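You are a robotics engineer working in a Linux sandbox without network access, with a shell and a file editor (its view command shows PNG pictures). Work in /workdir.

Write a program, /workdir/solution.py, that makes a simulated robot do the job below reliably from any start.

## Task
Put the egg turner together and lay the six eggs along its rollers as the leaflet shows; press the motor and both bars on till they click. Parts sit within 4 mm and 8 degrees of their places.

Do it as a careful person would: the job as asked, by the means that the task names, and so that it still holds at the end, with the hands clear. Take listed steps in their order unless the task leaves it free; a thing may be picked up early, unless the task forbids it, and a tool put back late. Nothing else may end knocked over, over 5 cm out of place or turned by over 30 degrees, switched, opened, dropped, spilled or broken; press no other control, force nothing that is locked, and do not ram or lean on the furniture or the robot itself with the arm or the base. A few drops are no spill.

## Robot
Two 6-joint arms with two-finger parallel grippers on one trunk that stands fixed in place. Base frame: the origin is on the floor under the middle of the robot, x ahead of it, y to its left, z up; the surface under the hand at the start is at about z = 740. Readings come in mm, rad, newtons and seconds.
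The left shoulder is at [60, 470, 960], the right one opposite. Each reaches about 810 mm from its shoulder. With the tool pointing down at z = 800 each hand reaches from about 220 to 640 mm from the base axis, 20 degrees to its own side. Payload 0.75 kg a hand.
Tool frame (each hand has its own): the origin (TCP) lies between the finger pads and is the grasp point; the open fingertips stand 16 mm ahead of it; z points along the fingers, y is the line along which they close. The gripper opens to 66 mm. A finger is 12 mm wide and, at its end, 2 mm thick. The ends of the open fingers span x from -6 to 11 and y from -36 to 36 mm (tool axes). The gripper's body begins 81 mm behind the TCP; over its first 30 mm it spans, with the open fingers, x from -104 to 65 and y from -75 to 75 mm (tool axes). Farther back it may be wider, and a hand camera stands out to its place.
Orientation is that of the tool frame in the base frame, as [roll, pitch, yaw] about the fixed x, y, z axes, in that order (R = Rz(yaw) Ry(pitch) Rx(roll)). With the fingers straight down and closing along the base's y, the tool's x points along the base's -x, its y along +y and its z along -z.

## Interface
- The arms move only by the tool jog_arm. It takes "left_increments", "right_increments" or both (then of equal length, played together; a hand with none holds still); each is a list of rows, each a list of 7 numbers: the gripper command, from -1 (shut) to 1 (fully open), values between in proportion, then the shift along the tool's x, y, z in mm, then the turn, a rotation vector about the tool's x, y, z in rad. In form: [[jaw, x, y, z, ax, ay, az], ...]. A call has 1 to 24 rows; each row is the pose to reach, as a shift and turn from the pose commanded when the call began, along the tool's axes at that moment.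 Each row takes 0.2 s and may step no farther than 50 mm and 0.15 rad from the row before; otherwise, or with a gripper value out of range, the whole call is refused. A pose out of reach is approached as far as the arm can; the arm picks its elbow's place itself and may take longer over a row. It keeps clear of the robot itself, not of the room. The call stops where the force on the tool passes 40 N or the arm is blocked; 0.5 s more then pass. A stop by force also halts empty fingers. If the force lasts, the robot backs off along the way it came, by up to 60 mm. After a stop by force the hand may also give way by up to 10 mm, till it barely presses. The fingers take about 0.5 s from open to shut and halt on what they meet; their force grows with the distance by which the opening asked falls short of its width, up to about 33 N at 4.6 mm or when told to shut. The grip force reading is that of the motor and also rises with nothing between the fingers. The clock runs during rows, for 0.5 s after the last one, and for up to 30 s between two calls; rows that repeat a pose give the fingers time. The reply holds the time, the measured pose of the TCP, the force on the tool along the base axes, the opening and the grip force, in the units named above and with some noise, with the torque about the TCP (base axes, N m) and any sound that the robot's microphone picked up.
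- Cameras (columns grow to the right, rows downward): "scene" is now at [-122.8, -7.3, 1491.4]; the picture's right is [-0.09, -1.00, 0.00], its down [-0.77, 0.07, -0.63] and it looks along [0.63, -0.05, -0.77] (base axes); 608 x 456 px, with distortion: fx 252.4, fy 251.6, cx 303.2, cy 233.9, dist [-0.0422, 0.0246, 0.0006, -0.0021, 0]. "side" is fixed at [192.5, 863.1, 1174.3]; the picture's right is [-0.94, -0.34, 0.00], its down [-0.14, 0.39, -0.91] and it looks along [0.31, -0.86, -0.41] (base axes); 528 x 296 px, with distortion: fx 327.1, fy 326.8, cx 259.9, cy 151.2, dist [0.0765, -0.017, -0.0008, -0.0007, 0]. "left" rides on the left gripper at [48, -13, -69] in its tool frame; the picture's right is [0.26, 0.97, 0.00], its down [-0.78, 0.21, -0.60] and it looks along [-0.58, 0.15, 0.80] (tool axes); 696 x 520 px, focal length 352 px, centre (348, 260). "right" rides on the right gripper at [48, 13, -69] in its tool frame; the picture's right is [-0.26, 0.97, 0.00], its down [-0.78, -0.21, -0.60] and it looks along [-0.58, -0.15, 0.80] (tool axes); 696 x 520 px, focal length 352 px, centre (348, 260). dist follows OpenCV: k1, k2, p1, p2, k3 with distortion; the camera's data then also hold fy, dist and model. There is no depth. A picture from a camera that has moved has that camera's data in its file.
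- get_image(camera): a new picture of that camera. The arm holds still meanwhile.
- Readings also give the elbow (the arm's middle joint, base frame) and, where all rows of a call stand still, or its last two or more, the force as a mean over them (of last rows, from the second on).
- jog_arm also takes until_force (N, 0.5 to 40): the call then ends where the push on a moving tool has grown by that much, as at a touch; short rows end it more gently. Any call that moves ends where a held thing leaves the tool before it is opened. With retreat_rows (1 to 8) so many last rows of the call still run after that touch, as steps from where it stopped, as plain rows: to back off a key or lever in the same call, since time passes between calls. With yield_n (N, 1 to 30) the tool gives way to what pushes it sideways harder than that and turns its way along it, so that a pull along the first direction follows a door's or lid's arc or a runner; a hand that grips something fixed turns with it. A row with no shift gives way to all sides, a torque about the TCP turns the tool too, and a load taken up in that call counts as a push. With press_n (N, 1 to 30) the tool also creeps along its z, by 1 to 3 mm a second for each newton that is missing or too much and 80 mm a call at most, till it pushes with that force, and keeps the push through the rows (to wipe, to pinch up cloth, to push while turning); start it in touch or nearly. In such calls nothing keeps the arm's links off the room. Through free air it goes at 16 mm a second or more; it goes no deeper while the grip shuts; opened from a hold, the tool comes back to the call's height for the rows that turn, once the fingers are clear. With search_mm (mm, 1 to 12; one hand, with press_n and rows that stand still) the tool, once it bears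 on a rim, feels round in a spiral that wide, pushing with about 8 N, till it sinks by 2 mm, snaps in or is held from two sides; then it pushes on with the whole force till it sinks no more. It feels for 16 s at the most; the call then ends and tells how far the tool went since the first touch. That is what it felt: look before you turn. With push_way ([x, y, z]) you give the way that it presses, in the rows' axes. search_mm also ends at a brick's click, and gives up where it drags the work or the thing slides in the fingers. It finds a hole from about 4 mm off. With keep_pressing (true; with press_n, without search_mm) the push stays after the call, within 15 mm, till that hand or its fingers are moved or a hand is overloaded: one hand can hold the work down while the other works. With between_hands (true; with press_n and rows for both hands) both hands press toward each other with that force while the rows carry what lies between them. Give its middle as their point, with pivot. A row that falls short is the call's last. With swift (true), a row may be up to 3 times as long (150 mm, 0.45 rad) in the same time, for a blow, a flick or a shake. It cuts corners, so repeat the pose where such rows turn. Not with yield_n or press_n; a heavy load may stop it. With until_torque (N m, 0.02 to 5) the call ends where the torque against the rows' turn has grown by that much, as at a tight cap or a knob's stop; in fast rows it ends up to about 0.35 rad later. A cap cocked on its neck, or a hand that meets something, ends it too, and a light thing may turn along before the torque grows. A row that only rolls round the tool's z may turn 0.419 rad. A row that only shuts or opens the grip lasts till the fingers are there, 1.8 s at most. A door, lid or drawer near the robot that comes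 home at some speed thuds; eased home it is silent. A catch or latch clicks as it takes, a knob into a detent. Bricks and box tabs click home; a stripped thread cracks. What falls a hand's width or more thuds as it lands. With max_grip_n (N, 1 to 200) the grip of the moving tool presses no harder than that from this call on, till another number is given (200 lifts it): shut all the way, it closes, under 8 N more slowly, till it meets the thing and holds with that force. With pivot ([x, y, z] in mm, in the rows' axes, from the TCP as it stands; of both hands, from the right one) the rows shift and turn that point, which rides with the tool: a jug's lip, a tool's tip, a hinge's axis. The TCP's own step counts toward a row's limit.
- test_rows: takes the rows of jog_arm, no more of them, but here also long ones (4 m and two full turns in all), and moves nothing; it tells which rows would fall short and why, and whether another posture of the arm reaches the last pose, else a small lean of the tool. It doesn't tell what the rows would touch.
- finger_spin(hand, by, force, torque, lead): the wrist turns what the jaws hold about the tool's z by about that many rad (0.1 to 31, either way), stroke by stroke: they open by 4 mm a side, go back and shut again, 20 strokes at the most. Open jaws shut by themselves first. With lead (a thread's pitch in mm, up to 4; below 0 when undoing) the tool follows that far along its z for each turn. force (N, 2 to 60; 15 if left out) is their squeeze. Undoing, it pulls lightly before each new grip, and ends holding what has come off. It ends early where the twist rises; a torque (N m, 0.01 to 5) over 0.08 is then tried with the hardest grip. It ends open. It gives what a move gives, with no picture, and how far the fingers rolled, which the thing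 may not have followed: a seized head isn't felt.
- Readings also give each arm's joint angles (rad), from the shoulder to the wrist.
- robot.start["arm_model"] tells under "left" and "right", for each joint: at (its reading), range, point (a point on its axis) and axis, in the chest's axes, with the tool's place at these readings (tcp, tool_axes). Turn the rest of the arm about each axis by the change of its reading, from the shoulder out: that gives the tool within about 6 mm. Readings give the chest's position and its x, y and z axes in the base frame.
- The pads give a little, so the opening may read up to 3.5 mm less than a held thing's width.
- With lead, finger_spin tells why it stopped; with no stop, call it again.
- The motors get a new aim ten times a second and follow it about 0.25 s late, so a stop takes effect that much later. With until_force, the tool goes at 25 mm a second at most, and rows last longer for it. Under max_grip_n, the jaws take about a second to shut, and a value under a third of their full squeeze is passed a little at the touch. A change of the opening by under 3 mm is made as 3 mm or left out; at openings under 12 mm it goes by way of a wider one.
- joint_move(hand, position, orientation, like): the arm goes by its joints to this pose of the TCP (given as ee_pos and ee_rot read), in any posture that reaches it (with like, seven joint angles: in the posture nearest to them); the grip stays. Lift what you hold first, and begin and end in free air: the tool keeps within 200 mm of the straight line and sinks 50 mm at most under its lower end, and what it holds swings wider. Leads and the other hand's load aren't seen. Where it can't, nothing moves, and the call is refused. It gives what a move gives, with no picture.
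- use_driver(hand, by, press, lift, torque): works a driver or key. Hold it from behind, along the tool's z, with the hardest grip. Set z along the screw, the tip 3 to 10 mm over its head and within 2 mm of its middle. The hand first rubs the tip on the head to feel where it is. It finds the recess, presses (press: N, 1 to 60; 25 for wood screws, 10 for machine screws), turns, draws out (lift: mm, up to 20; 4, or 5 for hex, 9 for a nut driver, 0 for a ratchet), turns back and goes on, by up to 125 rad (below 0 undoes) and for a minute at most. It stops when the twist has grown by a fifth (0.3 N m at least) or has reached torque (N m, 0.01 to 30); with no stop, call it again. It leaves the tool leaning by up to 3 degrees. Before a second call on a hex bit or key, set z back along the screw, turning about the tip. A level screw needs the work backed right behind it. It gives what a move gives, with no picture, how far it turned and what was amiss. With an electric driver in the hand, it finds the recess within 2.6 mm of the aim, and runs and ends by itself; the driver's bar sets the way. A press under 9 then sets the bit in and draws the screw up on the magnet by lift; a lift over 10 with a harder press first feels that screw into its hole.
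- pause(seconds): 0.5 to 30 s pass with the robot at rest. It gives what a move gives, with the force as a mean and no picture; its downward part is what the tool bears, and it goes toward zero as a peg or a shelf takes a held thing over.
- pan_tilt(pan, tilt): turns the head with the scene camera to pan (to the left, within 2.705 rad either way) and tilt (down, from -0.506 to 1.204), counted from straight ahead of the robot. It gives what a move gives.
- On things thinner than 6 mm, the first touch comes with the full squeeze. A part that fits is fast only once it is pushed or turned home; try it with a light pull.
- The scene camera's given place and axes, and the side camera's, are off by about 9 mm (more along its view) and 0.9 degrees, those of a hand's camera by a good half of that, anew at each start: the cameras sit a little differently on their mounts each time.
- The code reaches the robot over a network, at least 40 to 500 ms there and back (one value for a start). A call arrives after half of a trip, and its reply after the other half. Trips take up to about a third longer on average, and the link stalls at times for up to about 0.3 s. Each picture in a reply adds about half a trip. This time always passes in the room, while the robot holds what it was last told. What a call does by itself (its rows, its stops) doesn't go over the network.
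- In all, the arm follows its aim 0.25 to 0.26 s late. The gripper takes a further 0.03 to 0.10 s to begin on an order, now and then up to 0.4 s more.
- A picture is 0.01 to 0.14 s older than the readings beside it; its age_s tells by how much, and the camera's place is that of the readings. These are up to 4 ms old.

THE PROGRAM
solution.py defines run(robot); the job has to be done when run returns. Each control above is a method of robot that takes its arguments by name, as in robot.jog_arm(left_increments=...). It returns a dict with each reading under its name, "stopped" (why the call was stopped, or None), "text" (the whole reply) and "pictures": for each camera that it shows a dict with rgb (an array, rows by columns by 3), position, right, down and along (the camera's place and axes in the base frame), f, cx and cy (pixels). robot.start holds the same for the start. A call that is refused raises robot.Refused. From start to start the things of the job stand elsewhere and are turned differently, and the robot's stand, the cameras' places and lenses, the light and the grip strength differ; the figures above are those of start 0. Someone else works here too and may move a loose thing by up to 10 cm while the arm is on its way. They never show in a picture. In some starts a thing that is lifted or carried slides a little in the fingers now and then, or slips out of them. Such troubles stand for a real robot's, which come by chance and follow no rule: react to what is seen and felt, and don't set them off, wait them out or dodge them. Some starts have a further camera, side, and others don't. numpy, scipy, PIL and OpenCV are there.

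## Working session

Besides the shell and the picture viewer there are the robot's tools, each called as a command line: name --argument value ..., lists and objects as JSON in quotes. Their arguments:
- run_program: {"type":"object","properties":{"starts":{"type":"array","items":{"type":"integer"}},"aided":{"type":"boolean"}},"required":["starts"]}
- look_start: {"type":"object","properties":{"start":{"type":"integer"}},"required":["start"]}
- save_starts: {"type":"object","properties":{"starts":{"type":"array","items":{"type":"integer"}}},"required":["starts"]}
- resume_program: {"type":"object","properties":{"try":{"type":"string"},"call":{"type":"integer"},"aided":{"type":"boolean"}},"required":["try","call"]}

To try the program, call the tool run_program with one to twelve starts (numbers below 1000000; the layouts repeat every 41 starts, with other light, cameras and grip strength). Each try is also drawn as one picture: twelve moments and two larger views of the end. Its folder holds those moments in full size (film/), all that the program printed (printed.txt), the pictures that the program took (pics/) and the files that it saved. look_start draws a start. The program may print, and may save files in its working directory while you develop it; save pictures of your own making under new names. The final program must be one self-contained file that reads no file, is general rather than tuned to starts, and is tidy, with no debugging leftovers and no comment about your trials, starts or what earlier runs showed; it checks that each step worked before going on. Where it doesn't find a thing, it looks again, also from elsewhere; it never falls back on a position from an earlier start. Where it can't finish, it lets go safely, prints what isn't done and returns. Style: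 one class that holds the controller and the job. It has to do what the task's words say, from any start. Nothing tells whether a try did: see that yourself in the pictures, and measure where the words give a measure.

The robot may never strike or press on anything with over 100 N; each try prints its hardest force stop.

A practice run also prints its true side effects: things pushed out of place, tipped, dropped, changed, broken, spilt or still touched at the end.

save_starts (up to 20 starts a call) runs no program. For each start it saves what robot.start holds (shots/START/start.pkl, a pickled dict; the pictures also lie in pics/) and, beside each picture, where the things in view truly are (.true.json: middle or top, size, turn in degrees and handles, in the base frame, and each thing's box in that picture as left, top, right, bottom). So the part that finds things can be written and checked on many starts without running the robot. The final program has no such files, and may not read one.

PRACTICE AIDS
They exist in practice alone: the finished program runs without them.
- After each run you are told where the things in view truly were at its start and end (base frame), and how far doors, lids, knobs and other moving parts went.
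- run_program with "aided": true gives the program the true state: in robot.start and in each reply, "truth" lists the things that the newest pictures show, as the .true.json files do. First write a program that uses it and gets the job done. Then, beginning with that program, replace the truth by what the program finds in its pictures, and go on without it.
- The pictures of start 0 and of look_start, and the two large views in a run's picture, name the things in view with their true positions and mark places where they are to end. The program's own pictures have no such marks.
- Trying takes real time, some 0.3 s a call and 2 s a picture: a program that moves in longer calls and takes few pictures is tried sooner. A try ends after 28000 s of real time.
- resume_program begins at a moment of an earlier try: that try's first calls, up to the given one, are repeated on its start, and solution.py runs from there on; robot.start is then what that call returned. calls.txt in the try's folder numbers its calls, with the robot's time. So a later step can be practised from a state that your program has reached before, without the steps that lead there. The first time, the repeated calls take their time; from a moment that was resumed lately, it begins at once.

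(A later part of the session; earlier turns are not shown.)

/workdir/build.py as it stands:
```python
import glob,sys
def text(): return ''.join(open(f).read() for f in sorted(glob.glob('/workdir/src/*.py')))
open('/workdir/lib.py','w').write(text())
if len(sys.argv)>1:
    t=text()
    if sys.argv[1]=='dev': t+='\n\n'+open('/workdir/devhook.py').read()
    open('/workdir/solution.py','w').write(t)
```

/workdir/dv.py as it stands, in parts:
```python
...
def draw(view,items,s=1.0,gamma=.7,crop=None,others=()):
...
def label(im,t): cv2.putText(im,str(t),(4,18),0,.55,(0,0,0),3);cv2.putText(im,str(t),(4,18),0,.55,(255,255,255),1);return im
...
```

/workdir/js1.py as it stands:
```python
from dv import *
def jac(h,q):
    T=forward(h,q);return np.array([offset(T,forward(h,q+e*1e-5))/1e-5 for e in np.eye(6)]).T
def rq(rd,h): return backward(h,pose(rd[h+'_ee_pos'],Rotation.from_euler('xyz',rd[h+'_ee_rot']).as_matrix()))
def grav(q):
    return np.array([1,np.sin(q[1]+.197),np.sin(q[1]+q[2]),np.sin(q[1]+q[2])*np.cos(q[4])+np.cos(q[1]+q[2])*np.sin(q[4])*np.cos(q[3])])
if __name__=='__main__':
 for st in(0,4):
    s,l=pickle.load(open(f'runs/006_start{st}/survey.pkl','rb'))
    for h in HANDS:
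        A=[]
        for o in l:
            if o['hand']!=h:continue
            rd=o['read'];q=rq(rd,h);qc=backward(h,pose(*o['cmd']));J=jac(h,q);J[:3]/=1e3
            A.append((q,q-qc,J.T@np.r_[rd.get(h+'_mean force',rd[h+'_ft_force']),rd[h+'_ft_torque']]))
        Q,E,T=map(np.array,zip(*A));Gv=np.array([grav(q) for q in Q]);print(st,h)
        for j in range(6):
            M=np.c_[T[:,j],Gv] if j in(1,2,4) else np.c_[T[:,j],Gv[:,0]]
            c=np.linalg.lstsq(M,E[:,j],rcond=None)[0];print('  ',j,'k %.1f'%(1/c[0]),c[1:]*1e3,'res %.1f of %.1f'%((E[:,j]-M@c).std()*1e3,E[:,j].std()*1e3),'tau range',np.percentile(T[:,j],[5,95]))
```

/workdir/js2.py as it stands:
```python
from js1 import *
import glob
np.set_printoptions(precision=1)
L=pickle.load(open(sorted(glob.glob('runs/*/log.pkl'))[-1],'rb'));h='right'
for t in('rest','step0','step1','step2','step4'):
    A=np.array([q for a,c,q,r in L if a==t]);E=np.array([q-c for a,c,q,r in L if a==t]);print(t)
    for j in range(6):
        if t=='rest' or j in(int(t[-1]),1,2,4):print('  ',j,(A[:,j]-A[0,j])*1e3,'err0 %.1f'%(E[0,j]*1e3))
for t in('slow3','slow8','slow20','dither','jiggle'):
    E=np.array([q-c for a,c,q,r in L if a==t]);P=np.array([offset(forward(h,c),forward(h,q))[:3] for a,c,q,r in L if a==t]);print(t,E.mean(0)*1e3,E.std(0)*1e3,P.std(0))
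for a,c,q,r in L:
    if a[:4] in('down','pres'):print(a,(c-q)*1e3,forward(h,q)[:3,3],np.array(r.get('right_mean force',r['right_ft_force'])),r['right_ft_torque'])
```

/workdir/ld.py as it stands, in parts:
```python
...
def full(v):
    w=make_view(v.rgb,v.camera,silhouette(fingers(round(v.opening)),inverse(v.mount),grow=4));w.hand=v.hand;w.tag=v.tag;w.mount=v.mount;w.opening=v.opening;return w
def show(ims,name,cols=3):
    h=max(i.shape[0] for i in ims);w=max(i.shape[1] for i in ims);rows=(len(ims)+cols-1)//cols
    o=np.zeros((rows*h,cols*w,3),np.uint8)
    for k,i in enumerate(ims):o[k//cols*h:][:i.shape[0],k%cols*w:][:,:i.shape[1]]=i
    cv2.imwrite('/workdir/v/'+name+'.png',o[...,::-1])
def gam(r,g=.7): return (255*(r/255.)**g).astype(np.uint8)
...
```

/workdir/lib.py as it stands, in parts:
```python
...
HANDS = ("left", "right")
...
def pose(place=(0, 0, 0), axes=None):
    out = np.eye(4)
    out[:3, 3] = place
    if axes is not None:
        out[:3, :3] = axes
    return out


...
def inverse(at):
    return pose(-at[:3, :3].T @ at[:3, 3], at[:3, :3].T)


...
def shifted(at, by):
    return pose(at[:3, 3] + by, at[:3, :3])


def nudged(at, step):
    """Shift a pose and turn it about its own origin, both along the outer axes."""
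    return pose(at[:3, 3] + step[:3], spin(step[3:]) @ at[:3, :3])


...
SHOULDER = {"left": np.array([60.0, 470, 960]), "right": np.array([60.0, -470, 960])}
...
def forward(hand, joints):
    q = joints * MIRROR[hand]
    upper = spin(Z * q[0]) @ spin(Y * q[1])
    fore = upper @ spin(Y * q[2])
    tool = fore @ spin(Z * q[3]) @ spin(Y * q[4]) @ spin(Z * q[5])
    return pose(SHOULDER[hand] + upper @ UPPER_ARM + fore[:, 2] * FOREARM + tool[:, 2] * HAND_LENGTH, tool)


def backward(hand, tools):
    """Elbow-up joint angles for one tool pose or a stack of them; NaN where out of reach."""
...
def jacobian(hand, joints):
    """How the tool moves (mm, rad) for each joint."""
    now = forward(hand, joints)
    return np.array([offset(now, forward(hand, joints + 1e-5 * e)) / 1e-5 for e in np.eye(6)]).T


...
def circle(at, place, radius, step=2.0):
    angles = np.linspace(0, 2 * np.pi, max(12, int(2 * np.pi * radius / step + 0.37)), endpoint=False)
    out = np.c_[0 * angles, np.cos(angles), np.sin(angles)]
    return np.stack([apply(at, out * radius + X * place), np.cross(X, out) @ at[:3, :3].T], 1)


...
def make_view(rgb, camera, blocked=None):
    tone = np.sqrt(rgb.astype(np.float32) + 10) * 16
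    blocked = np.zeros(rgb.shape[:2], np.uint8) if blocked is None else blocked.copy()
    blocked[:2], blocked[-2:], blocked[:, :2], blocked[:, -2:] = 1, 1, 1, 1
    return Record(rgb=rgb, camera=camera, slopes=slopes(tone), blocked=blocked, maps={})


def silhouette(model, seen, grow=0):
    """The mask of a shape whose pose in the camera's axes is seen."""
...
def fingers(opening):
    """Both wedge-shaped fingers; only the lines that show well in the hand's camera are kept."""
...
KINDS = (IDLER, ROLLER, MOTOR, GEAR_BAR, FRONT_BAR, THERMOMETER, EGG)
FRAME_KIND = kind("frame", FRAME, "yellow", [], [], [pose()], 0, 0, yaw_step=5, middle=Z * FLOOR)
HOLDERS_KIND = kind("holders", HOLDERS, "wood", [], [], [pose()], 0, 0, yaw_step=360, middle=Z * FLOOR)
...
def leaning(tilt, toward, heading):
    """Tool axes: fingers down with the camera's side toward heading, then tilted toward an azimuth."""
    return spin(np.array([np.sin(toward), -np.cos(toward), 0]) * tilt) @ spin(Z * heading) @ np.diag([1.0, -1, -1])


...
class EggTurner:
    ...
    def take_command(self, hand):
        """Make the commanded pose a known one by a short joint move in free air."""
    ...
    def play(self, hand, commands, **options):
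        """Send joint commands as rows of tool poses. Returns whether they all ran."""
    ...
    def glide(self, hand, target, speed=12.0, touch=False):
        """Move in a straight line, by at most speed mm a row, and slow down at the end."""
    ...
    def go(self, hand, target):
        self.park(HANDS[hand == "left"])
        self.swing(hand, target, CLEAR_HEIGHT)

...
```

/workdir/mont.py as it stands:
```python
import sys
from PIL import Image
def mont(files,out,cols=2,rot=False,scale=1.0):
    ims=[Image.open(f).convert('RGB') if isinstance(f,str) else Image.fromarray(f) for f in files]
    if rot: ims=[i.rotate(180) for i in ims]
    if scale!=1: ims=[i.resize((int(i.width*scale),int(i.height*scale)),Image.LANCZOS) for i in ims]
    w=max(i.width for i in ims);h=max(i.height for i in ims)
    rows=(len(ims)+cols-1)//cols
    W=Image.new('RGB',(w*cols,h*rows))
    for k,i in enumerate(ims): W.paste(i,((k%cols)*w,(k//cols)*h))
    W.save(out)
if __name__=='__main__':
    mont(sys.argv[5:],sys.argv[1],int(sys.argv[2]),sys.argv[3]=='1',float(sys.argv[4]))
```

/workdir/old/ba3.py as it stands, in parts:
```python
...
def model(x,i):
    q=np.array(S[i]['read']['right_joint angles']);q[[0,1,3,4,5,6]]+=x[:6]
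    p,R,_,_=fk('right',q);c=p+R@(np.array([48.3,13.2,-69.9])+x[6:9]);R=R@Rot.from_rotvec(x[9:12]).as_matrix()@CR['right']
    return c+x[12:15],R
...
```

```bash
cd /workdir && cat > rv.py <<'E'
from dv import *
from ld import show,gam
import sys
ALL={k.name:k for k in (*KINDS,FRAME_KIND,HOLDERS_KIND)}
def load(run):
    D=pickle.load(open(f'runs/{run}/data.pkl','rb'));return D
def view(D,n):
    d=D['views'][n]
    if 'v' not in d:
        d['v']=make_view(cv2.imdecode(d['rgb'],1),d['camera'],silhouette(fingers(round(d['opening'])),inverse(d['mount']),grow=4));d['v'].hand=d['hand'];d['v'].n=n
    return d['v']
def fitim(D,k,s=None,crop=400,at=None):
    f=D['fits'][k];v=view(D,f['views'][-1]);own=ALL[f['kind']];at=f['at'] if at is None else at
    size=np.linalg.norm(own.model.corners-own.middle,axis=1).max()*2.4*352/np.linalg.norm(v.camera[:3,3]-at[:3,3])
    s=s or float(np.clip(crop/size,crop/520,3))
    return label(draw(v,[(own.model,at)],s,.7,crop,[(ALL[n].model,p) for n,p in f['others']]),'F%d V%d %.2f'%(k,f['views'][-1],f['score']))
if __name__=='__main__':
    D=load(sys.argv[1]);ims=[]
    for a in sys.argv[2:]:
        if a[0]=='V': ims.append(label(gam(view(D,int(a[1:])).rgb),a))
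        else: ims.append(fitim(D,int(a[1:])))
    show(ims,'a',2 if any(a[0]=='V' for a in sys.argv[2:]) else 4)
E
python rv.py 012_start0 F0 F3 F4 F6 F7 F9 F10 F13
```

```text
Traceback (most recent call last):
  File "/workdir/rv.py", line 21, in <module>
    else: ims.append(fitim(D,int(a[1:])))
                     ~~~~~^^^^^^^^^^^^^^
  File "/workdir/rv.py", line 13, in fitim
    f=D['fits'][k];v=view(D,f['views'][-1]);own=ALL[f['kind']];at=f['at'] if at is None else at
      ~~~~~~~~~^^^
IndexError: list index out of range
```

View /workdir/v/a.png

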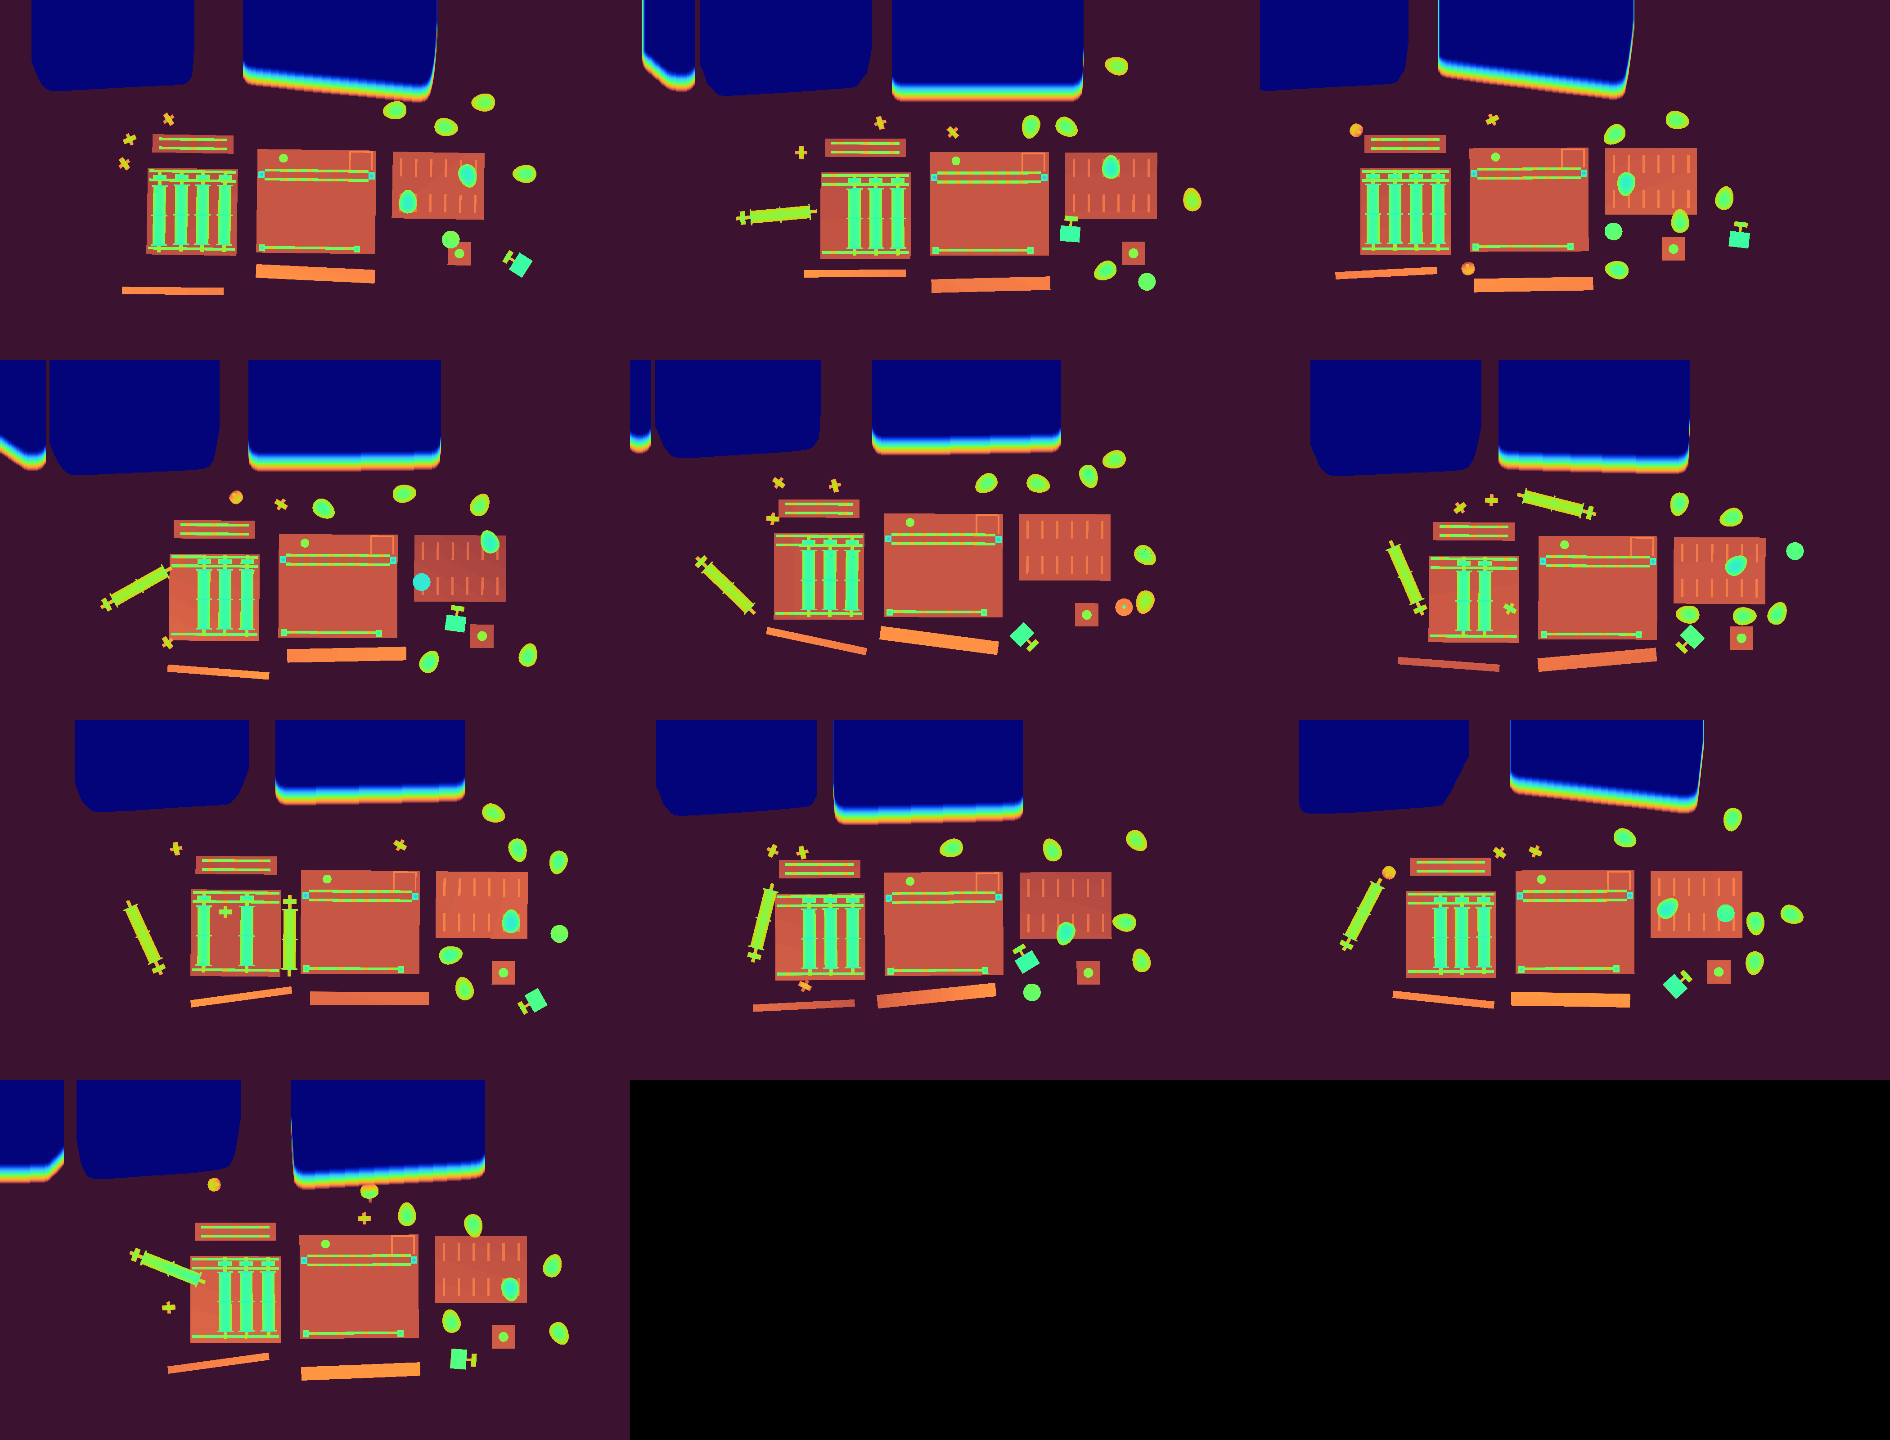

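```bash
cd /workdir && python rv.py 012_start0 F0 F3 F4 F6 F7 F9 F10 F12 && python js2.py 2>&1 | head -60
```

```text
rest
   0 [0.  0.  0.3 0.6 0.8 0.9] err0 -2.2
   1 [ 0.   0.4 -0.1  0.3  1.4  1.7] err0 6.7
   2 [ 0.  -1.  -0.1 -1.1 -3.5 -3.9] err0 10.1
   3 [ 0.   0.  -0.7 -0.8 -0.9 -0.9] err0 3.1
   4 [ 0.   0.6 -1.6 -1.   0.2  0.4] err0 6.3
   5 [ 0.  -0.  -0.4 -0.1  0.1  0.2] err0 0.0
step0
   0 [ 0.   2.3  2.2  2.4  3.5  4.9  7.1  7.2  7.2  8.7  9.1  9.3 10.3 12.1] err0 -3.4
   1 [ 0.  -0.9 -0.1 -0.   0.7  0.2  1.5  1.8  2.   1.8  2.5  2.3  1.8  3.4] err0 9.6
   2 [ 0.   2.   0.8  1.7  1.1  2.5  0.4 -0.  -2.6 -2.1 -2.9 -2.3 -2.1 -3.9] err0 5.2
   4 [ 0.  -1.1  1.1  0.1  0.   0.1  2.7  2.9  9.9  7.8  6.1  5.7  6.   8. ] err0 -0.8
step1
   1 [ 0.   8.1  8.3  9.6 11.6 12.6 20.4 20.6 22.  23.6 26.3 26.4 29.5 29.3] err0 -0.6
   2 [ 0.  -0.7  0.2 -1.  -1.9  3.2 -1.1 -1.6 -0.8 -2.4 -2.6 -2.5 -2.8  0.2] err0 7.8
   4 [0.  6.3 5.1 3.9 2.7 1.6 7.9 8.1 5.4 5.9 5.2 5.  5.9 3.2] err0 -3.8
step2
   1 [0.  0.8 0.5 1.8 2.3 2.4 3.6 3.1 3.1 4.3 4.1 4.1 3.  3.8] err0 4.9
   2 [ 0.   3.3  4.9  5.9  5.6  6.2 13.7 22.7 24.3 22.2 23.2 26.  32.2 30.9] err0 1.5
   4 [ 0.   2.1  0.8  8.8  9.5  8.8  3.8 -3.5 -5.1 -2.3  3.6  2.7 -1.2  1.2] err0 -1.8
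step4
   1 [ 0.  -0.3  0.   0.2  1.3  2.4  1.5  2.6  2.5  2.2  2.4  1.7  2.4  2.1] err0 8.6
   2 [ 0.   0.7 -0.3 -0.2 -1.8 -0.3  2.7  0.3  0.8  2.3  2.1  3.3  2.5  3.9] err0 8.3
   4 [ 0.  16.6 17.3 17.  19.4 17.5 18.3 22.1 21.7 20.6 21.5 20.9 23.3 22.2] err0 -10.1
slow3 [-6.1  2.8  4.7  3.1 -4.4 -8.9] [1.6 3.5 5.8 2.  4.1 3. ] [0.8 0.9 1. ]
slow8 [-5.   1.4  9.6  3.8 -5.6 -5.3] [1.6 1.2 2.3 2.8 1.8 2.9] [0.7 0.5 1.1]
slow20 [-5.9  3.9 10.2  5.9 -1.  -7.1] [1.  1.8 2.9 1.7 2.4 3.7] [0.7 0.5 1.2]
dither [-4.  27.9 10.5  4.9 -0.7 -3.4] [0.7 8.  2.8 2.1 4.3 2.9] [0.6 0.6 5.1]
jiggle [-4.7  7.3  7.   5.4  1.1 -4.8] [0.9 2.7 3.2 2.4 2.2 3.8] [0.3 0.6 1.2]
down [ 5.4  1.   5.4 -2.3 -7.9  8. ] [ 280.6 -561.4  787. ] [ 1.5 -0.9  3. ] [0.02, 0.15, 0.03]
down [ 7.3  0.6  4.  -2.3 -6.2 10. ] [ 280.1 -561.7  782.7] [ 1.5 -0.3  2.8] [0.0, 0.14, 0.04]
down [ 7.2 -2.3  4.9 -1.6 -5.1  9.2] [ 280.2 -561.8  778.1] [ 1.3 -0.7  2.2] [0.01, 0.16, 0.05]
down [ 7.8 -0.9  4.8 -1.6 -6.4  9.9] [ 280.1 -561.9  774.4] [ 1.2 -0.1  2.9] [0.06, 0.14, 0.03]
down [ 7.3 -0.3  3.8 -1.7 -6.   9.5] [ 279.9 -561.7  770.4] [ 1.6 -0.3  2.3] [0.02, 0.17, 0.01]
down [ 7.1 -3.7  3.2 -5.5 -3.7 11.7] [ 279.6 -561.2  765.5] [-1.4  0.5  2.4] [0.02, 0.13, 0.04]
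down [ 3.9 -2.   3.3 -5.7 -5.5 10.7] [ 279.9 -560.5  761.9] [ 0.  -0.3  2.7] [-0.02, 0.13, 0.05]
down [ 4.  -5.6  2.2 -6.  -0.7  9.2] [ 279.6 -560.4  756.9] [ 0.  -0.4  2.2] [0.01, 0.15, 0.02]
down [  4.9   8.3   1.2  -6.  -13.6  10.1] [ 279.3 -560.5  756.1] [-4.   0.9 22.7] [0.1, 0.44, 0.0]
press(0, 0, -4) [ 4.7 11.3  0.2 -4.2 -8.4  8. ] [ 279.3 -560.6  756. ] [-1.8  1.9 29.3] [0.1, 0.5, -0.02]
press(0, 0, -8) [ 2.1 13.4  2.2  3.2 -9.9 -1.5] [ 279.3 -560.5  756. ] [-3.   0.8 29.7] [0.07, 0.36, -0.03]
press(0, 0, -14) [  3.7  17.2   4.9  -2.  -11.4   4.9] [ 279.3 -560.5  756.1] [-4.6  1.  29.9] [-0.06, 0.12, 0.0]
press(3, 0, -14) [  5.4  15.9  -0.7  -3.1 -15.4   8. ] [ 279.3 -560.6  756. ] [-4.3  1.9 30.9] [0.1, 0.58, 0.0]
press(0, 3, -14) [ 6.  17.9  5.4 -1.7 -5.5  7.6] [ 279.3 -560.5  756. ] [-2.7  0.1 33.7] [-0.02, 0.28, 0.02]
press(-3, 0, -14) [ 3.8 18.9  7.7 -5.2 -1.3  7.8] [ 279.2 -560.5  756. ] [ 1.9  0.8 30.8] [-0.01, 0.15, 0.0]
press(0, -3, -14) [ -0.5  17.    2.2   3.8 -12.6  -4.1] [ 279.3 -560.5  756.1] [-0.8  3.1 26.4] [0.13, 0.37, -0.04]
press(0, 0, -20) [ 3.5 21.   5.4 -1.6 -7.9  5.6] [ 279.3 -560.5  756. ] [-0.4 -0.1 33.1] [0.04, 0.46, 0.0]
press(0, 0, -10) [  3.3  14.8   3.3  -2.  -11.3   5.7] [ 279.3 -560.4  756.1] [-4.2  2.5 28.2] [-0.03, 0.14, 0.04]
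press(0, 0, -4) [  1.7  11.5   0.7   3.2 -10.2  -0.7] [ 279.3 -560.4  756.1] [-5.3  2.6 24.7] [0.0, 0.09, -0.02]
down [ 2.7  3.7 -5.5  1.2 -0.3 -7.6] [ 289.6 -212.1  786.1] [ 0.1 -0.1  1.2] [-0.08, -0.03, -0.06]
down [ -0.2   4.8  -5.7 -65.6  -3.   58.5] [ 288.5 -212.4  782. ] [-2.1 -2.2  1.8] [-0.06, -0.01, -0.08]
down [ -0.5   1.6  -4.7 -62.3  -2.6  56.5] [ 288.5 -212.4  777.2] [-1.9 -0.6  0.8] [-0.05, -0.09, -0.12]
down [ 1.2 -2.5 -5.5 -8.5  2.1  2.1] [ 288.  -212.5  771.9] [-0.7 -2.2  1. ] [-0.02, 0.01, -0.05]
down [ -0.4   0.7  -3.9 -42.3   4.7  37.4] [ 287.8 -211.5  769. ] [-0.2 -1.2  1.3] [0.07, 0.11, 0.04]
down [ -0.5  -2.5  -5.5  26.8   4.4 -34.3] [ 287.2 -211.6  764. ] [-0.7 -0.8  2. ] [0.04, 0.18, 0.0]
down [ 1.1  1.5 -6.4 -2.2  8.   1.7] [ 287.1 -212.2  760.8] [-1.4 -2.5  1.8] [0.0, 0.13, 0.03]
```

View /workdir/v/a.png

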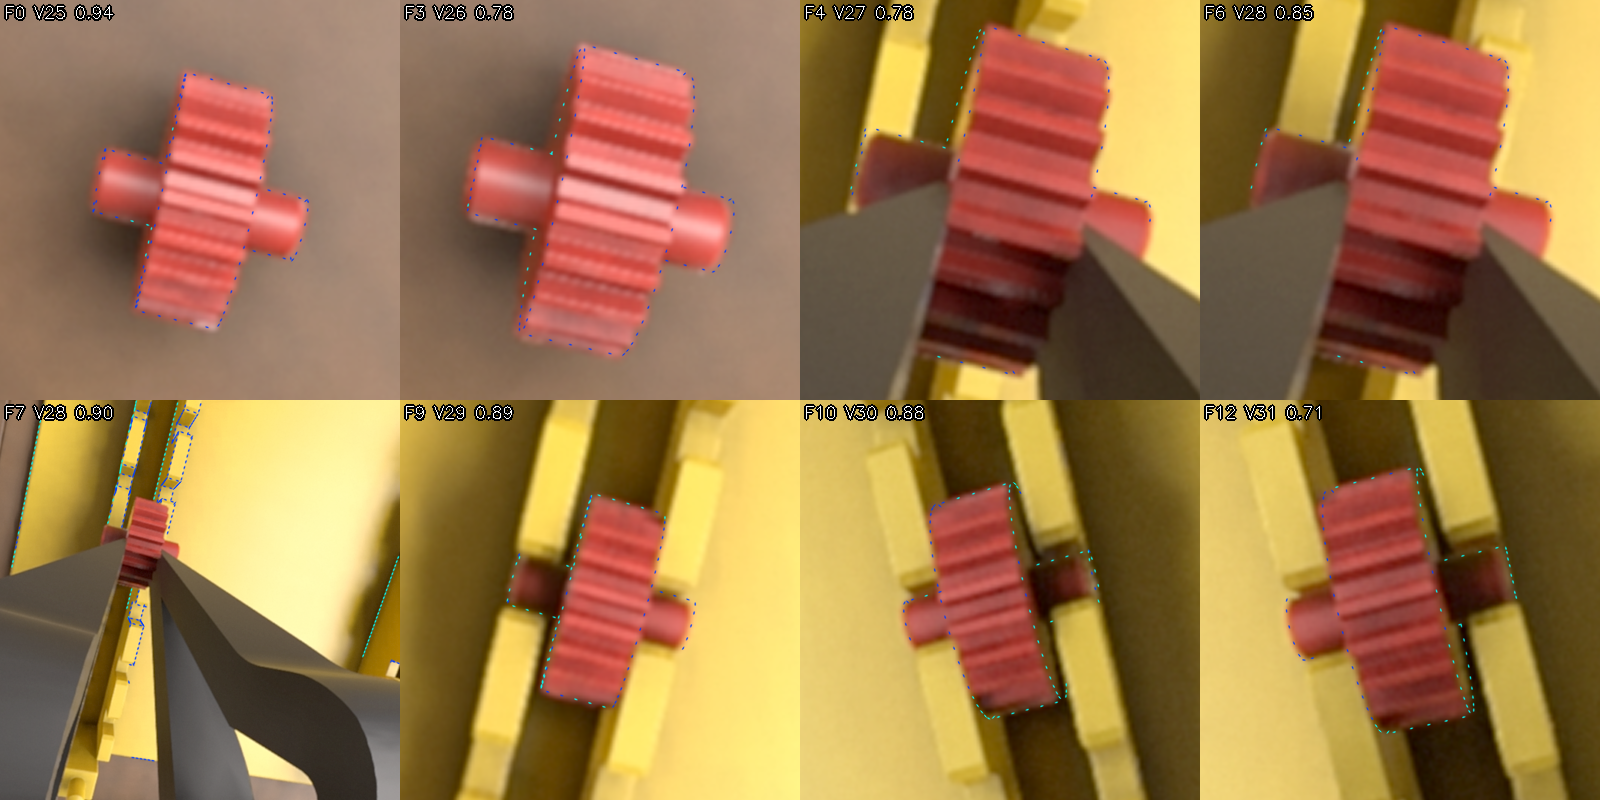

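```bash
cd /workdir && cat > solution.py <<'E'
import sys; sys.path.insert(0,'/workdir')
from dv import *
def run(robot):
    e=EggTurner(robot);L=[];rng=np.random.default_rng(1)
    for h in HANDS: e.take_command(h)
    try:
      for h,p,ax in (('left',(520,400,900),leaning(0,0,1.)),('left',(520,0,900),leaning(.5,-.9,2.)),('right',(450,-150,900),leaning(.1,0,-2.)),):
        a=e.arms[h];T=pose(p,ax);e.go(h,T)
        for rep in range(9):
            e.glide(h,shifted(T,Z*25));e.glide(h,T);L.append((h,rep,0,a.command.copy(),a.read.copy(),a.force))
            for k in range(1,11):
                c=forward(h,a.command);s=(.3,1,2)[rep%3]
                n=nudged(c,np.r_[rng.normal(0,s,2),-rng.choice([0,.7,1.5,3]),rng.normal(0,s*.002,3)])
                q=backward(h,n);rows=(1,3,6)[rep//3]
                e.play(h,list(np.linspace(a.command,q,rows+1)[1:])+[q]);L.append((h,rep,k,a.command.copy(),a.read.copy(),a.force))
    finally: pickle.dump(L,open('log.pkl','wb'))
E
python build.py
```

```text
(no output)
```

run_program --starts '[0,4]'

```text
start 0: the program ran to its end; ended at 593 s after 336 calls; force stops 0; side effects: none; picture: runs/013_start0/film.png
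truly, at the start (base frame, mm): egg roller middle [443.0, 347.0, 768.0], turned -90.0 degrees; egg roller middle [443.0, 299.0, 768.0], turned -90.0 degrees; egg roller middle [443.0, 251.0, 768.0], turned -90.0 degrees; egg roller middle [443.0, 203.0, 768.0], turned -90.0 degrees; idler gear middle [647.0, 330.0, 753.0], turned 36.0 degrees; idler gear middle [549.0, 427.0, 753.0], turned 37.0 degrees; idler gear middle [603.0, 415.0, 753.0], turned -67.0 degrees; dial thermometer middle [387.0, -300.0, 758.0], turned 163.0 degrees; pullet egg middle [469.0, -204.0, 768.0], turned -90.0 degrees; pullet egg middle [634.0, -286.0, 760.0], turned 170.0 degrees; pullet egg middle [527.0, -336.0, 767.0], turned 108.0 degrees; pullet egg middle [689.0, -367.0, 760.0], turned 3.0 degrees; pullet egg middle [670.0, -171.0, 759.0], turned 152.0 degrees; pullet egg middle [533.0, -462.0, 760.0], turned -1.0 degrees; turner motor middle [337.0, -447.0, 761.0], turned 148.0 degrees; wide gear bar middle [306.0, 0.0, 747.0], turned -92.0 degrees
truly, at the end (base frame, mm): egg roller middle [443.0, 347.0, 768.0], turned -90.0 degrees; egg roller middle [443.0, 299.0, 768.0], turned -90.0 degrees; egg roller middle [443.0, 251.0, 768.0], turned -90.0 degrees; egg roller middle [443.0, 203.0, 768.0], turned -90.0 degrees; idler gear middle [647.0, 330.0, 753.0], turned 36.0 degrees; idler gear middle [549.0, 427.0, 753.0], turned 37.0 degrees; idler gear middle [603.0, 415.0, 753.0], turned -67.0 degrees; dial thermometer middle [387.0, -300.0, 758.0], turned 163.0 degrees; pullet egg middle [469.0, -204.0, 768.0], turned -90.0 degrees; pullet egg middle [634.0, -286.0, 760.0], turned 170.0 degrees; pullet egg middle [527.0, -336.0, 767.0], turned 108.0 degrees; pullet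 egg middle [689.0, -367.0, 760.0], turned 3.0 degrees; pullet egg middle [670.0, -171.0, 759.0], turned 152.0 degrees; pullet egg middle [533.0, -462.0, 760.0], turned -1.0 degrees; turner motor middle [337.0, -447.0, 761.0], turned 148.0 degrees; wide gear bar middle [306.0, 0.0, 747.0], turned -92.0 degrees

start 4: the program ran to its end; ended at 658 s after 336 calls; force stops 0; side effects: none; picture: runs/013_start4/film.png
truly, at the start (base frame, mm): egg roller middle [444.0, 371.0, 758.0], turned 5.0 degrees; egg roller middle [443.0, 199.0, 768.0], turned -90.0 degrees; egg roller middle [443.0, 151.0, 768.0], turned -90.0 degrees; egg roller middle [443.0, 103.0, 768.0], turned -90.0 degrees; idler gear middle [624.0, -19.0, 753.0], turned 44.0 degrees; idler gear middle [583.0, 316.0, 753.0], turned -179.0 degrees; idler gear middle [647.0, 141.0, 753.0], turned 17.0 degrees; dial thermometer middle [293.0, -450.0, 758.0], turned 57.0 degrees; pullet egg middle [316.0, -357.0, 760.0], turned 28.0 degrees; pullet egg middle [637.0, -192.0, 760.0], turned 76.0 degrees; pullet egg middle [475.0, -550.0, 760.0], turned -81.0 degrees; pullet egg middle [769.0, -382.0, 760.0], turned -14.0 degrees; pullet egg middle [547.0, -370.0, 768.0], turned -90.0 degrees; pullet egg middle [635.0, -272.0, 760.0], turned 148.0 degrees; turner motor middle [410.0, -279.0, 762.0], turned 86.0 degrees; wide gear bar middle [288.0, -103.0, 747.0], turned -89.0 degrees
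truly, at the end (base frame, mm): egg roller middle [444.0, 371.0, 758.0], turned 5.0 degrees; egg roller middle [443.0, 199.0, 768.0], turned -90.0 degrees; egg roller middle [443.0, 151.0, 768.0], turned -90.0 degrees; egg roller middle [443.0, 103.0, 768.0], turned -90.0 degrees; idler gear middle [624.0, -19.0, 753.0], turned 44.0 degrees; idler gear middle [583.0, 316.0, 753.0], turned -179.0 degrees; idler gear middle [647.0, 141.0, 753.0], turned 17.0 degrees; dial thermometer middle [293.0, -450.0, 758.0], turned 57.0 degrees; pullet egg middle [316.0, -357.0, 760.0], turned 28.0 degrees; pullet egg middle [637.0, -192.0, 760.0], turned 76.0 degrees; pullet egg middle [475.0, -550.0, 760.0], turned -81.0 degrees; pullet egg middle [769.0, -382.0, 760.0], turned -14.0 degrees; pullet egg middle [547.0, -370.0, 768.0], turned -90.0 degrees; pullet egg middle [635.0, -272.0, 760.0], turned 148.0 degrees; turner motor middle [410.0, -279.0, 762.0], turned 86.0 degrees; wide gear bar middle [288.0, -103.0, 747.0], turned -89.0 degrees
```

```bash
cd /workdir && cat > js3.py <<'E'
from dv import *
import matplotlib; matplotlib.use('Agg'); import matplotlib.pyplot as plt
fig,ax=plt.subplots(6,4,figsize=(18,13))
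for col,(s,blk) in enumerate(((0,0),(0,1),(4,0),(4,2))):
    L=pickle.load(open(f'runs/013_start{s}/log.pkl','rb'))[99*blk:99*blk+99]
    C=np.array([l[3] for l in L])*1e3;Q=np.array([l[4] for l in L])*1e3;K=np.array([l[2] for l in L])
    for j in range(6):
        i=np.nonzero(K>0)[0];x=C[i,j]-Q[i-1,j];y=Q[i,j]-Q[i-1,j]
        ax[j,col].scatter(x,y,c=i//33,s=10,cmap='brg');ax[j,col].grid();ax[j,col].set_title(f's{s} b{blk} j{j}: dq vs (c-q_prev)',fontsize=8)
plt.tight_layout();plt.savefig('v/a.png',dpi=80)
E
python js3.py 2>&1 | tail -3
```

```text
    import matplotlib; matplotlib.use('Agg'); import matplotlib.pyplot as plt
    ^^^^^^^^^^^^^^^^^
ModuleNotFoundError: No module named 'matplotlib'
```

```bash
cd /workdir && cat > js3.py <<'E'
from dv import *
im=np.full((6*200,4*400,3),255,np.uint8)
for col,(s,blk) in enumerate(((0,0),(0,1),(4,0),(4,2))):
    L=pickle.load(open(f'runs/013_start{s}/log.pkl','rb'))[99*blk:99*blk+99]
    C=np.array([l[3] for l in L])*1e3;Q=np.array([l[4] for l in L])*1e3;K=np.array([l[2] for l in L])
    for j in range(6):
        i=np.nonzero(K>0)[0];x=C[i,j]-Q[i-1,j];y=Q[i,j]-Q[i-1,j];o=np.array([col*400+200,j*200+100])
        for g in range(-30,31,10):
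            cv2.line(im,(int(o[0]+g*6),int(o[1]-95)),(int(o[0]+g*6),int(o[1]+95)),(200,200,200) if g else (0,0,0))
            if abs(g)<20: cv2.line(im,(int(o[0]-190),int(o[1]+g*6)),(int(o[0]+190),int(o[1]+g*6)),(200,200,200) if g else (0,0,0))
        for a,b,c in zip(x,y,i//33): cv2.circle(im,(int(o[0]+a*6),int(o[1]-b*6)),3,((255,0,0),(0,160,0),(0,0,255))[c],-1)
        cv2.putText(im,f's{s} b{blk} j{j}',(col*400+10,j*200+20),0,.5,(0,0,0))
cv2.imwrite('v/a.png',im)
E
python js3.py
```

```text
(no output)
```

View /workdir/v/a.png

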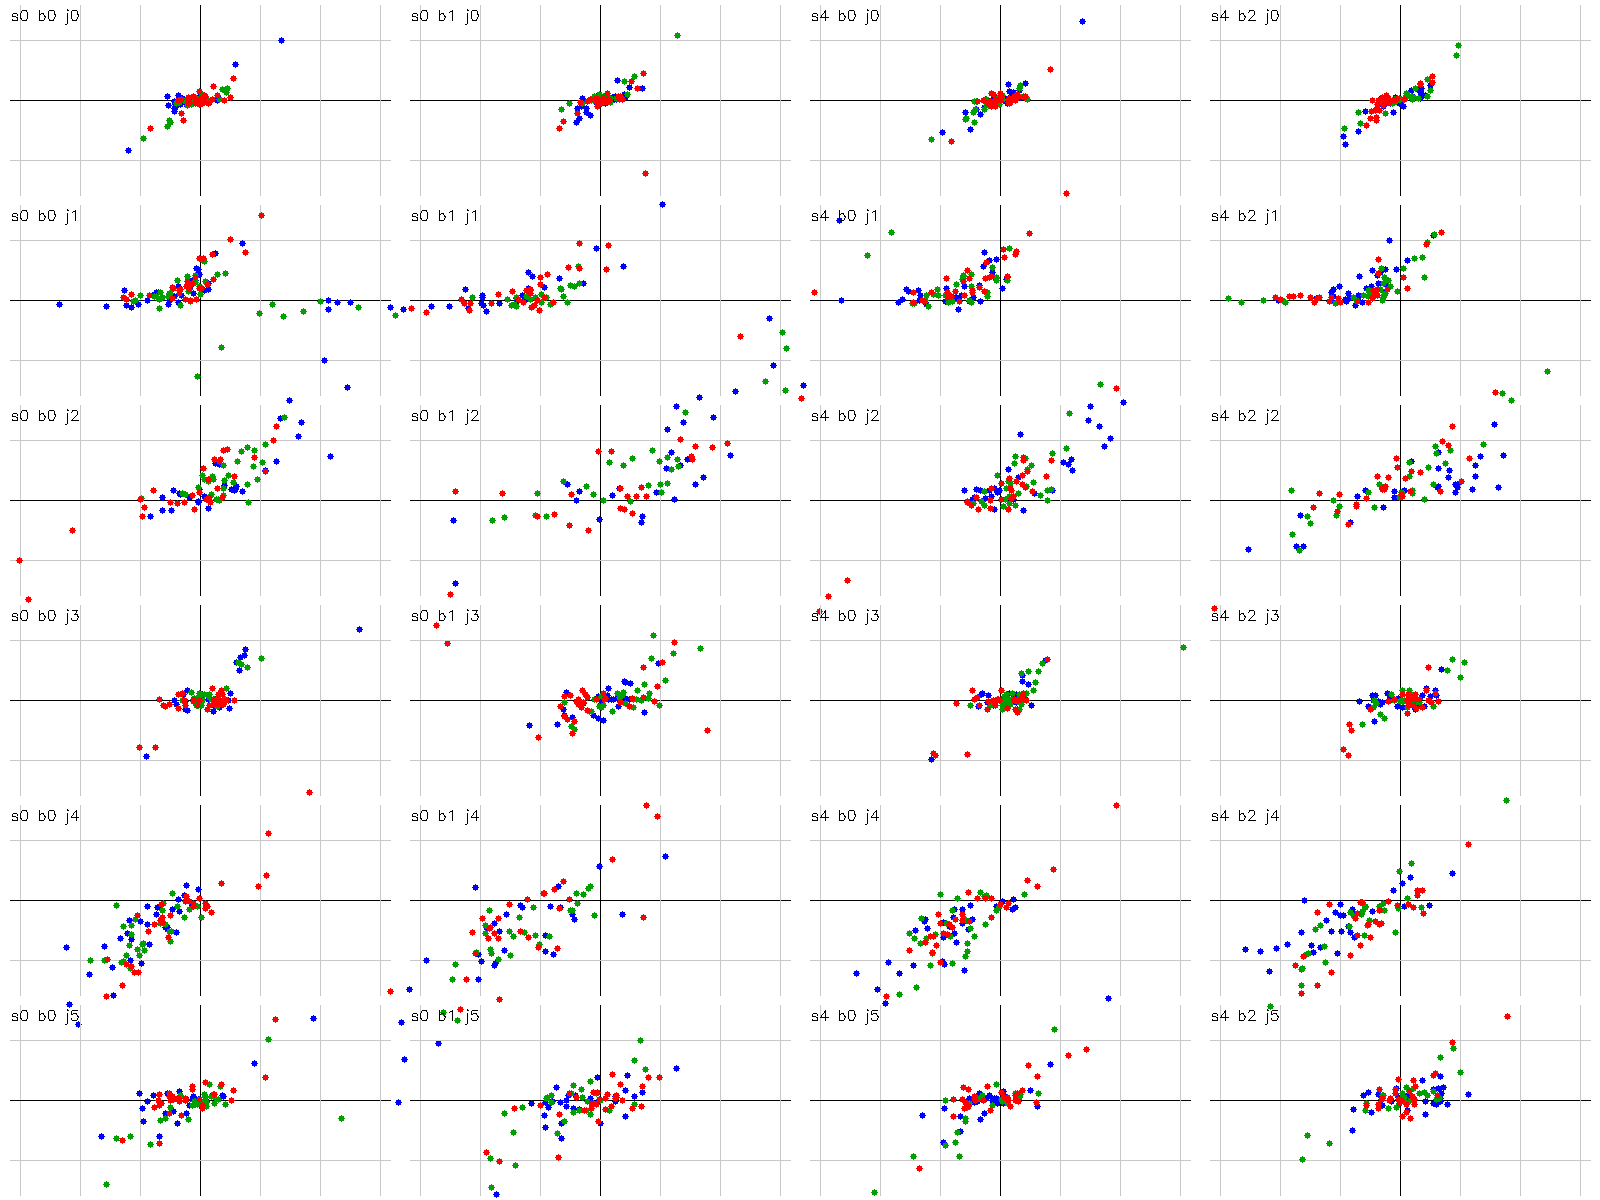

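```bash
cd /workdir && cat > js4.py <<'E'
from dv import *
np.set_printoptions(precision=2)
def f(x,b,a): return x-(1-a)*np.clip(x,-b,b)
for s in (0,4):
  for blk in range(3):
    L=pickle.load(open(f'runs/013_start{s}/log.pkl','rb'))[99*blk:99*blk+99];h=L[0][0]
    C=np.array([l[3] for l in L])*1e3;Q=np.array([l[4] for l in L])*1e3;K=np.array([l[2] for l in L]);i=np.nonzero(K>0)[0]
    J=jacobian(h,Q[0]/1e3)/1e3;x=C[i]-Q[i-1];y=Q[i]-Q[i-1]
    def res(p):
        r=(f(x+p[:6],p[6:12],p[12:])-y);c=r@J.T
        return np.r_[(c*[1,1,1,150,150,150]).ravel(),r.ravel()*.05,(p[12:]-.15)*3]
    p=least_squares(res,np.r_[0,25,5,0,0,0,4,20,4,4,4,4,[.15]*6],loss='soft_l1').x
    r=(f(x+p[:6],p[6:12],p[12:])-y)@J.T;r0=(C[i]-C[i-1]-y)@J.T
    print(s,blk,'q',Q[0]/1e3,'\n  sag',p[:6],'band',p[6:12],'creep',p[12:],'\n  model',r.std(0)*[1,1,1,1e3,1e3,1e3],' incr',r0.std(0)*[1,1,1,1e3,1e3,1e3],' by rows',[np.linalg.norm(r[k*30:k*30+30,:2].std(0)).round(2) for k in range(3)],'by size',[np.linalg.norm(r[(np.arange(90)//10)%3==k,:2].std(0)).round(2) for k in range(3)])
    print('  first',(Q-C)[K==0].mean(0),((Q-C)[K==0]@J.T).std(0)[:3])
E
python js4.py
```

```text
0 0 q [ 0.16  0.45  1.48 -0.    1.21 -1.99] 
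  sag [ 0.06 86.45  6.43 -0.24 -0.58  1.32] band [ 3.57 82.85 11.97  3.47  4.92  6.68] creep [ 0.15 -0.    0.31  0.15  0.35  0.2 ] 
  model [0.44 0.36 0.76 1.49 2.11 1.49]  incr [0.96 0.84 1.42 2.42 3.47 1.92]  by rows [np.float64(0.62), np.float64(0.5), np.float64(0.54)] by size [np.float64(0.46), np.float64(0.59), np.float64(0.63)]
  first [-0.14  3.7  -2.44 -0.93  3.82  0.21] [0.53 0.82 0.65]
0 1 q [ 0.78  0.84  0.85  0.07  0.95 -0.39] 
  sag [ 0.01 30.8   3.18 -1.76  5.25  2.47] band [ 4.34 24.52 12.53  4.59  7.39  7.85] creep [0.27 0.03 0.22 0.21 0.32 0.24] 
  model [0.45 0.48 1.28 2.08 2.23 1.96]  incr [0.96 0.89 3.24 3.76 3.95 2.9 ]  by rows [np.float64(0.71), np.float64(0.69), np.float64(0.53)] by size [np.float64(0.54), np.float64(0.68), np.float64(0.73)]
  first [-1.03  8.11  0.32 -0.28  6.03  0.  ] [0.92 1.37 3.35]
0 2 q [ 0.71  0.53  1.35 -0.07  1.19 -0.4 ] 
  sag [ 0.62 14.62  7.38  0.79  0.1  -0.18] band [ 2.79 11.61 10.63  3.71  6.23  4.5 ] creep [0.16 0.08 0.14 0.19 0.21 0.2 ] 
  model [0.49 0.42 0.84 1.91 1.96 1.94]  incr [0.96 1.21 1.6  3.05 3.41 2.9 ]  by rows [np.float64(0.56), np.float64(0.58), np.float64(0.75)] by size [np.float64(0.51), np.float64(0.55), np.float64(0.82)]
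  first [ 0.49  5.66 -4.25  0.79  5.23 -3.16] [0.75 0.68 0.84]
4 0 q [ 0.15  0.45  1.48  0.    1.21 -1.99] 
  sag [-0.1  15.22  4.56 -0.15  0.35  0.44] band [ 3.91 10.92  9.45  4.18  3.37  5.58] creep [0.21 0.12 0.29 0.2  0.11 0.19] 
  model [0.46 0.38 0.79 1.42 2.72 1.56]  incr [0.86 0.83 1.43 2.25 3.77 2.21]  by rows [np.float64(0.64), np.float64(0.55), np.float64(0.54)] by size [np.float64(0.47), np.float64(0.6), np.float64(0.67)]
  first [-0.92  4.95  0.51  0.06  2.22 -1.22] [0.52 0.71 0.7 ]
4 1 q [ 0.78  0.85  0.85  0.06  0.94 -0.38] 
  sag [-0.62 31.3   4.71 -0.55  2.61 -0.68] band [ 3.22 22.35  8.74  4.61 -0.81  5.63] creep [0.14 0.08 0.5  0.24 0.15 0.24] 
  model [0.44 0.53 1.29 2.11 2.53 1.98]  incr [0.86 0.85 3.42 3.59 3.9  3.05]  by rows [np.float64(0.76), np.float64(0.54), np.float64(0.69)] by size [np.float64(0.61), np.float64(0.53), np.float64(0.84)]
  first [-0.18 10.7  -0.58 -3.73  5.42  3.4 ] [1.13 1.23 0.81]
4 2 q [ 0.71  0.53  1.33 -0.07  1.2  -0.4 ] 
  sag [ 0.17 21.22  3.59 -0.28  2.77 -0.1 ] band [ 4.22 16.42 10.96  5.1   7.19  5.58] creep [0.35 0.06 0.32 0.31 0.43 0.19] 
  model [0.43 0.43 0.92 1.89 1.96 1.49]  incr [0.98 0.93 1.61 3.17 2.85 2.65]  by rows [np.float64(0.58), np.float64(0.63), np.float64(0.59)] by size [np.float64(0.56), np.float64(0.68), np.float64(0.56)]
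  first [ 0.49  5.53 -1.4   1.1   4.73 -3.3 ] [0.67 0.74 0.5 ]
```

```bash
cd /workdir && cat > js5.py <<'E'
from dv import *
np.set_printoptions(precision=2)
B=[]
for s in (0,4):
  for blk in range(3):
    L=pickle.load(open(f'runs/013_start{s}/log.pkl','rb'))[99*blk:99*blk+99];h=L[0][0]
    C=np.array([l[3] for l in L])*1e3;Q=np.array([l[4] for l in L])*1e3;K=np.array([l[2] for l in L])
    B.append((C,Q,K,jacobian(h,Q[0]/1e3)/1e3,np.linalg.norm(forward(h,Q[0]/1e3)[:2,3]-SHOULDER[h][:2])))
def res(p,g,show=False):
    out=[]
    for C,Q,K,J,reach in B:
        band=p[:6].copy();band[1]=20;soft=np.abs(p[6:12])+.2;sag=np.r_[0,20+p[1]+p[12]*(reach-500)/100,p[13],0,p[14],0];R=[]
        for i in range(len(K)):
            if K[i]==0: le=np.zeros((2,6));continue
            x=C[i]-Q[i-1];d=np.zeros(6)
            # invert c = q + d + band*sense(d) - sag - learned
            for j in range(6):
                xs=np.array([-100,-soft[j],soft[j],100]);ys=xs+band[j]*np.array([-1,-1,1,1])-sag[j]-np.array([le[0,j],le[0,j],le[1,j],le[1,j]])
                d[j]=np.interp(x[j],ys,xs) if j!=1 else max(x[j]+sag[j]-band[j]+le[1,j],0)
            m=Q[i]-Q[i-1]-d;se=np.clip(d/soft,-1,1);se[1]=1;sh=np.array([1-se,1+se])/2
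            le=le+g*m*sh*np.r_[1,d[1]>1,1,1,1,1];R.append(J@m*[1,1,.5,150,150,150])
        out.append(np.array(R))
    if show: print(g,np.concatenate(out).std(0)/[1,1,.5,.15,.15,.15])
    return np.concatenate(out).ravel()
p=np.r_[3,5,7.5,3.3,4,4.8,1,1,3,1,2,1.2,2,5,1.5]
p=least_squares(res,p,args=(.2,),loss='soft_l1',diff_step=.03,max_nfev=15).x;print(p)
for g in(0,.1,.2,.35,.5,.75):res(p,g,True)
E
python js5.py
```

```text
[   2.75    5.07    7.51    3.15    3.72    4.74    0.49 -150.42    4.05    1.01    5.35    2.1     2.87    5.31    1.3 ]
0 [0.49 0.48 1.44 2.27 2.56 1.83]
0.1 [0.47 0.46 1.38 2.15 2.47 1.83]
0.2 [0.47 0.46 1.36 2.11 2.45 1.83]
0.35 [0.47 0.45 1.36 2.1  2.47 1.85]
0.5 [0.49 0.46 1.37 2.14 2.51 1.88]
0.75 [0.51 0.48 1.42 2.24 2.6  1.95]
```

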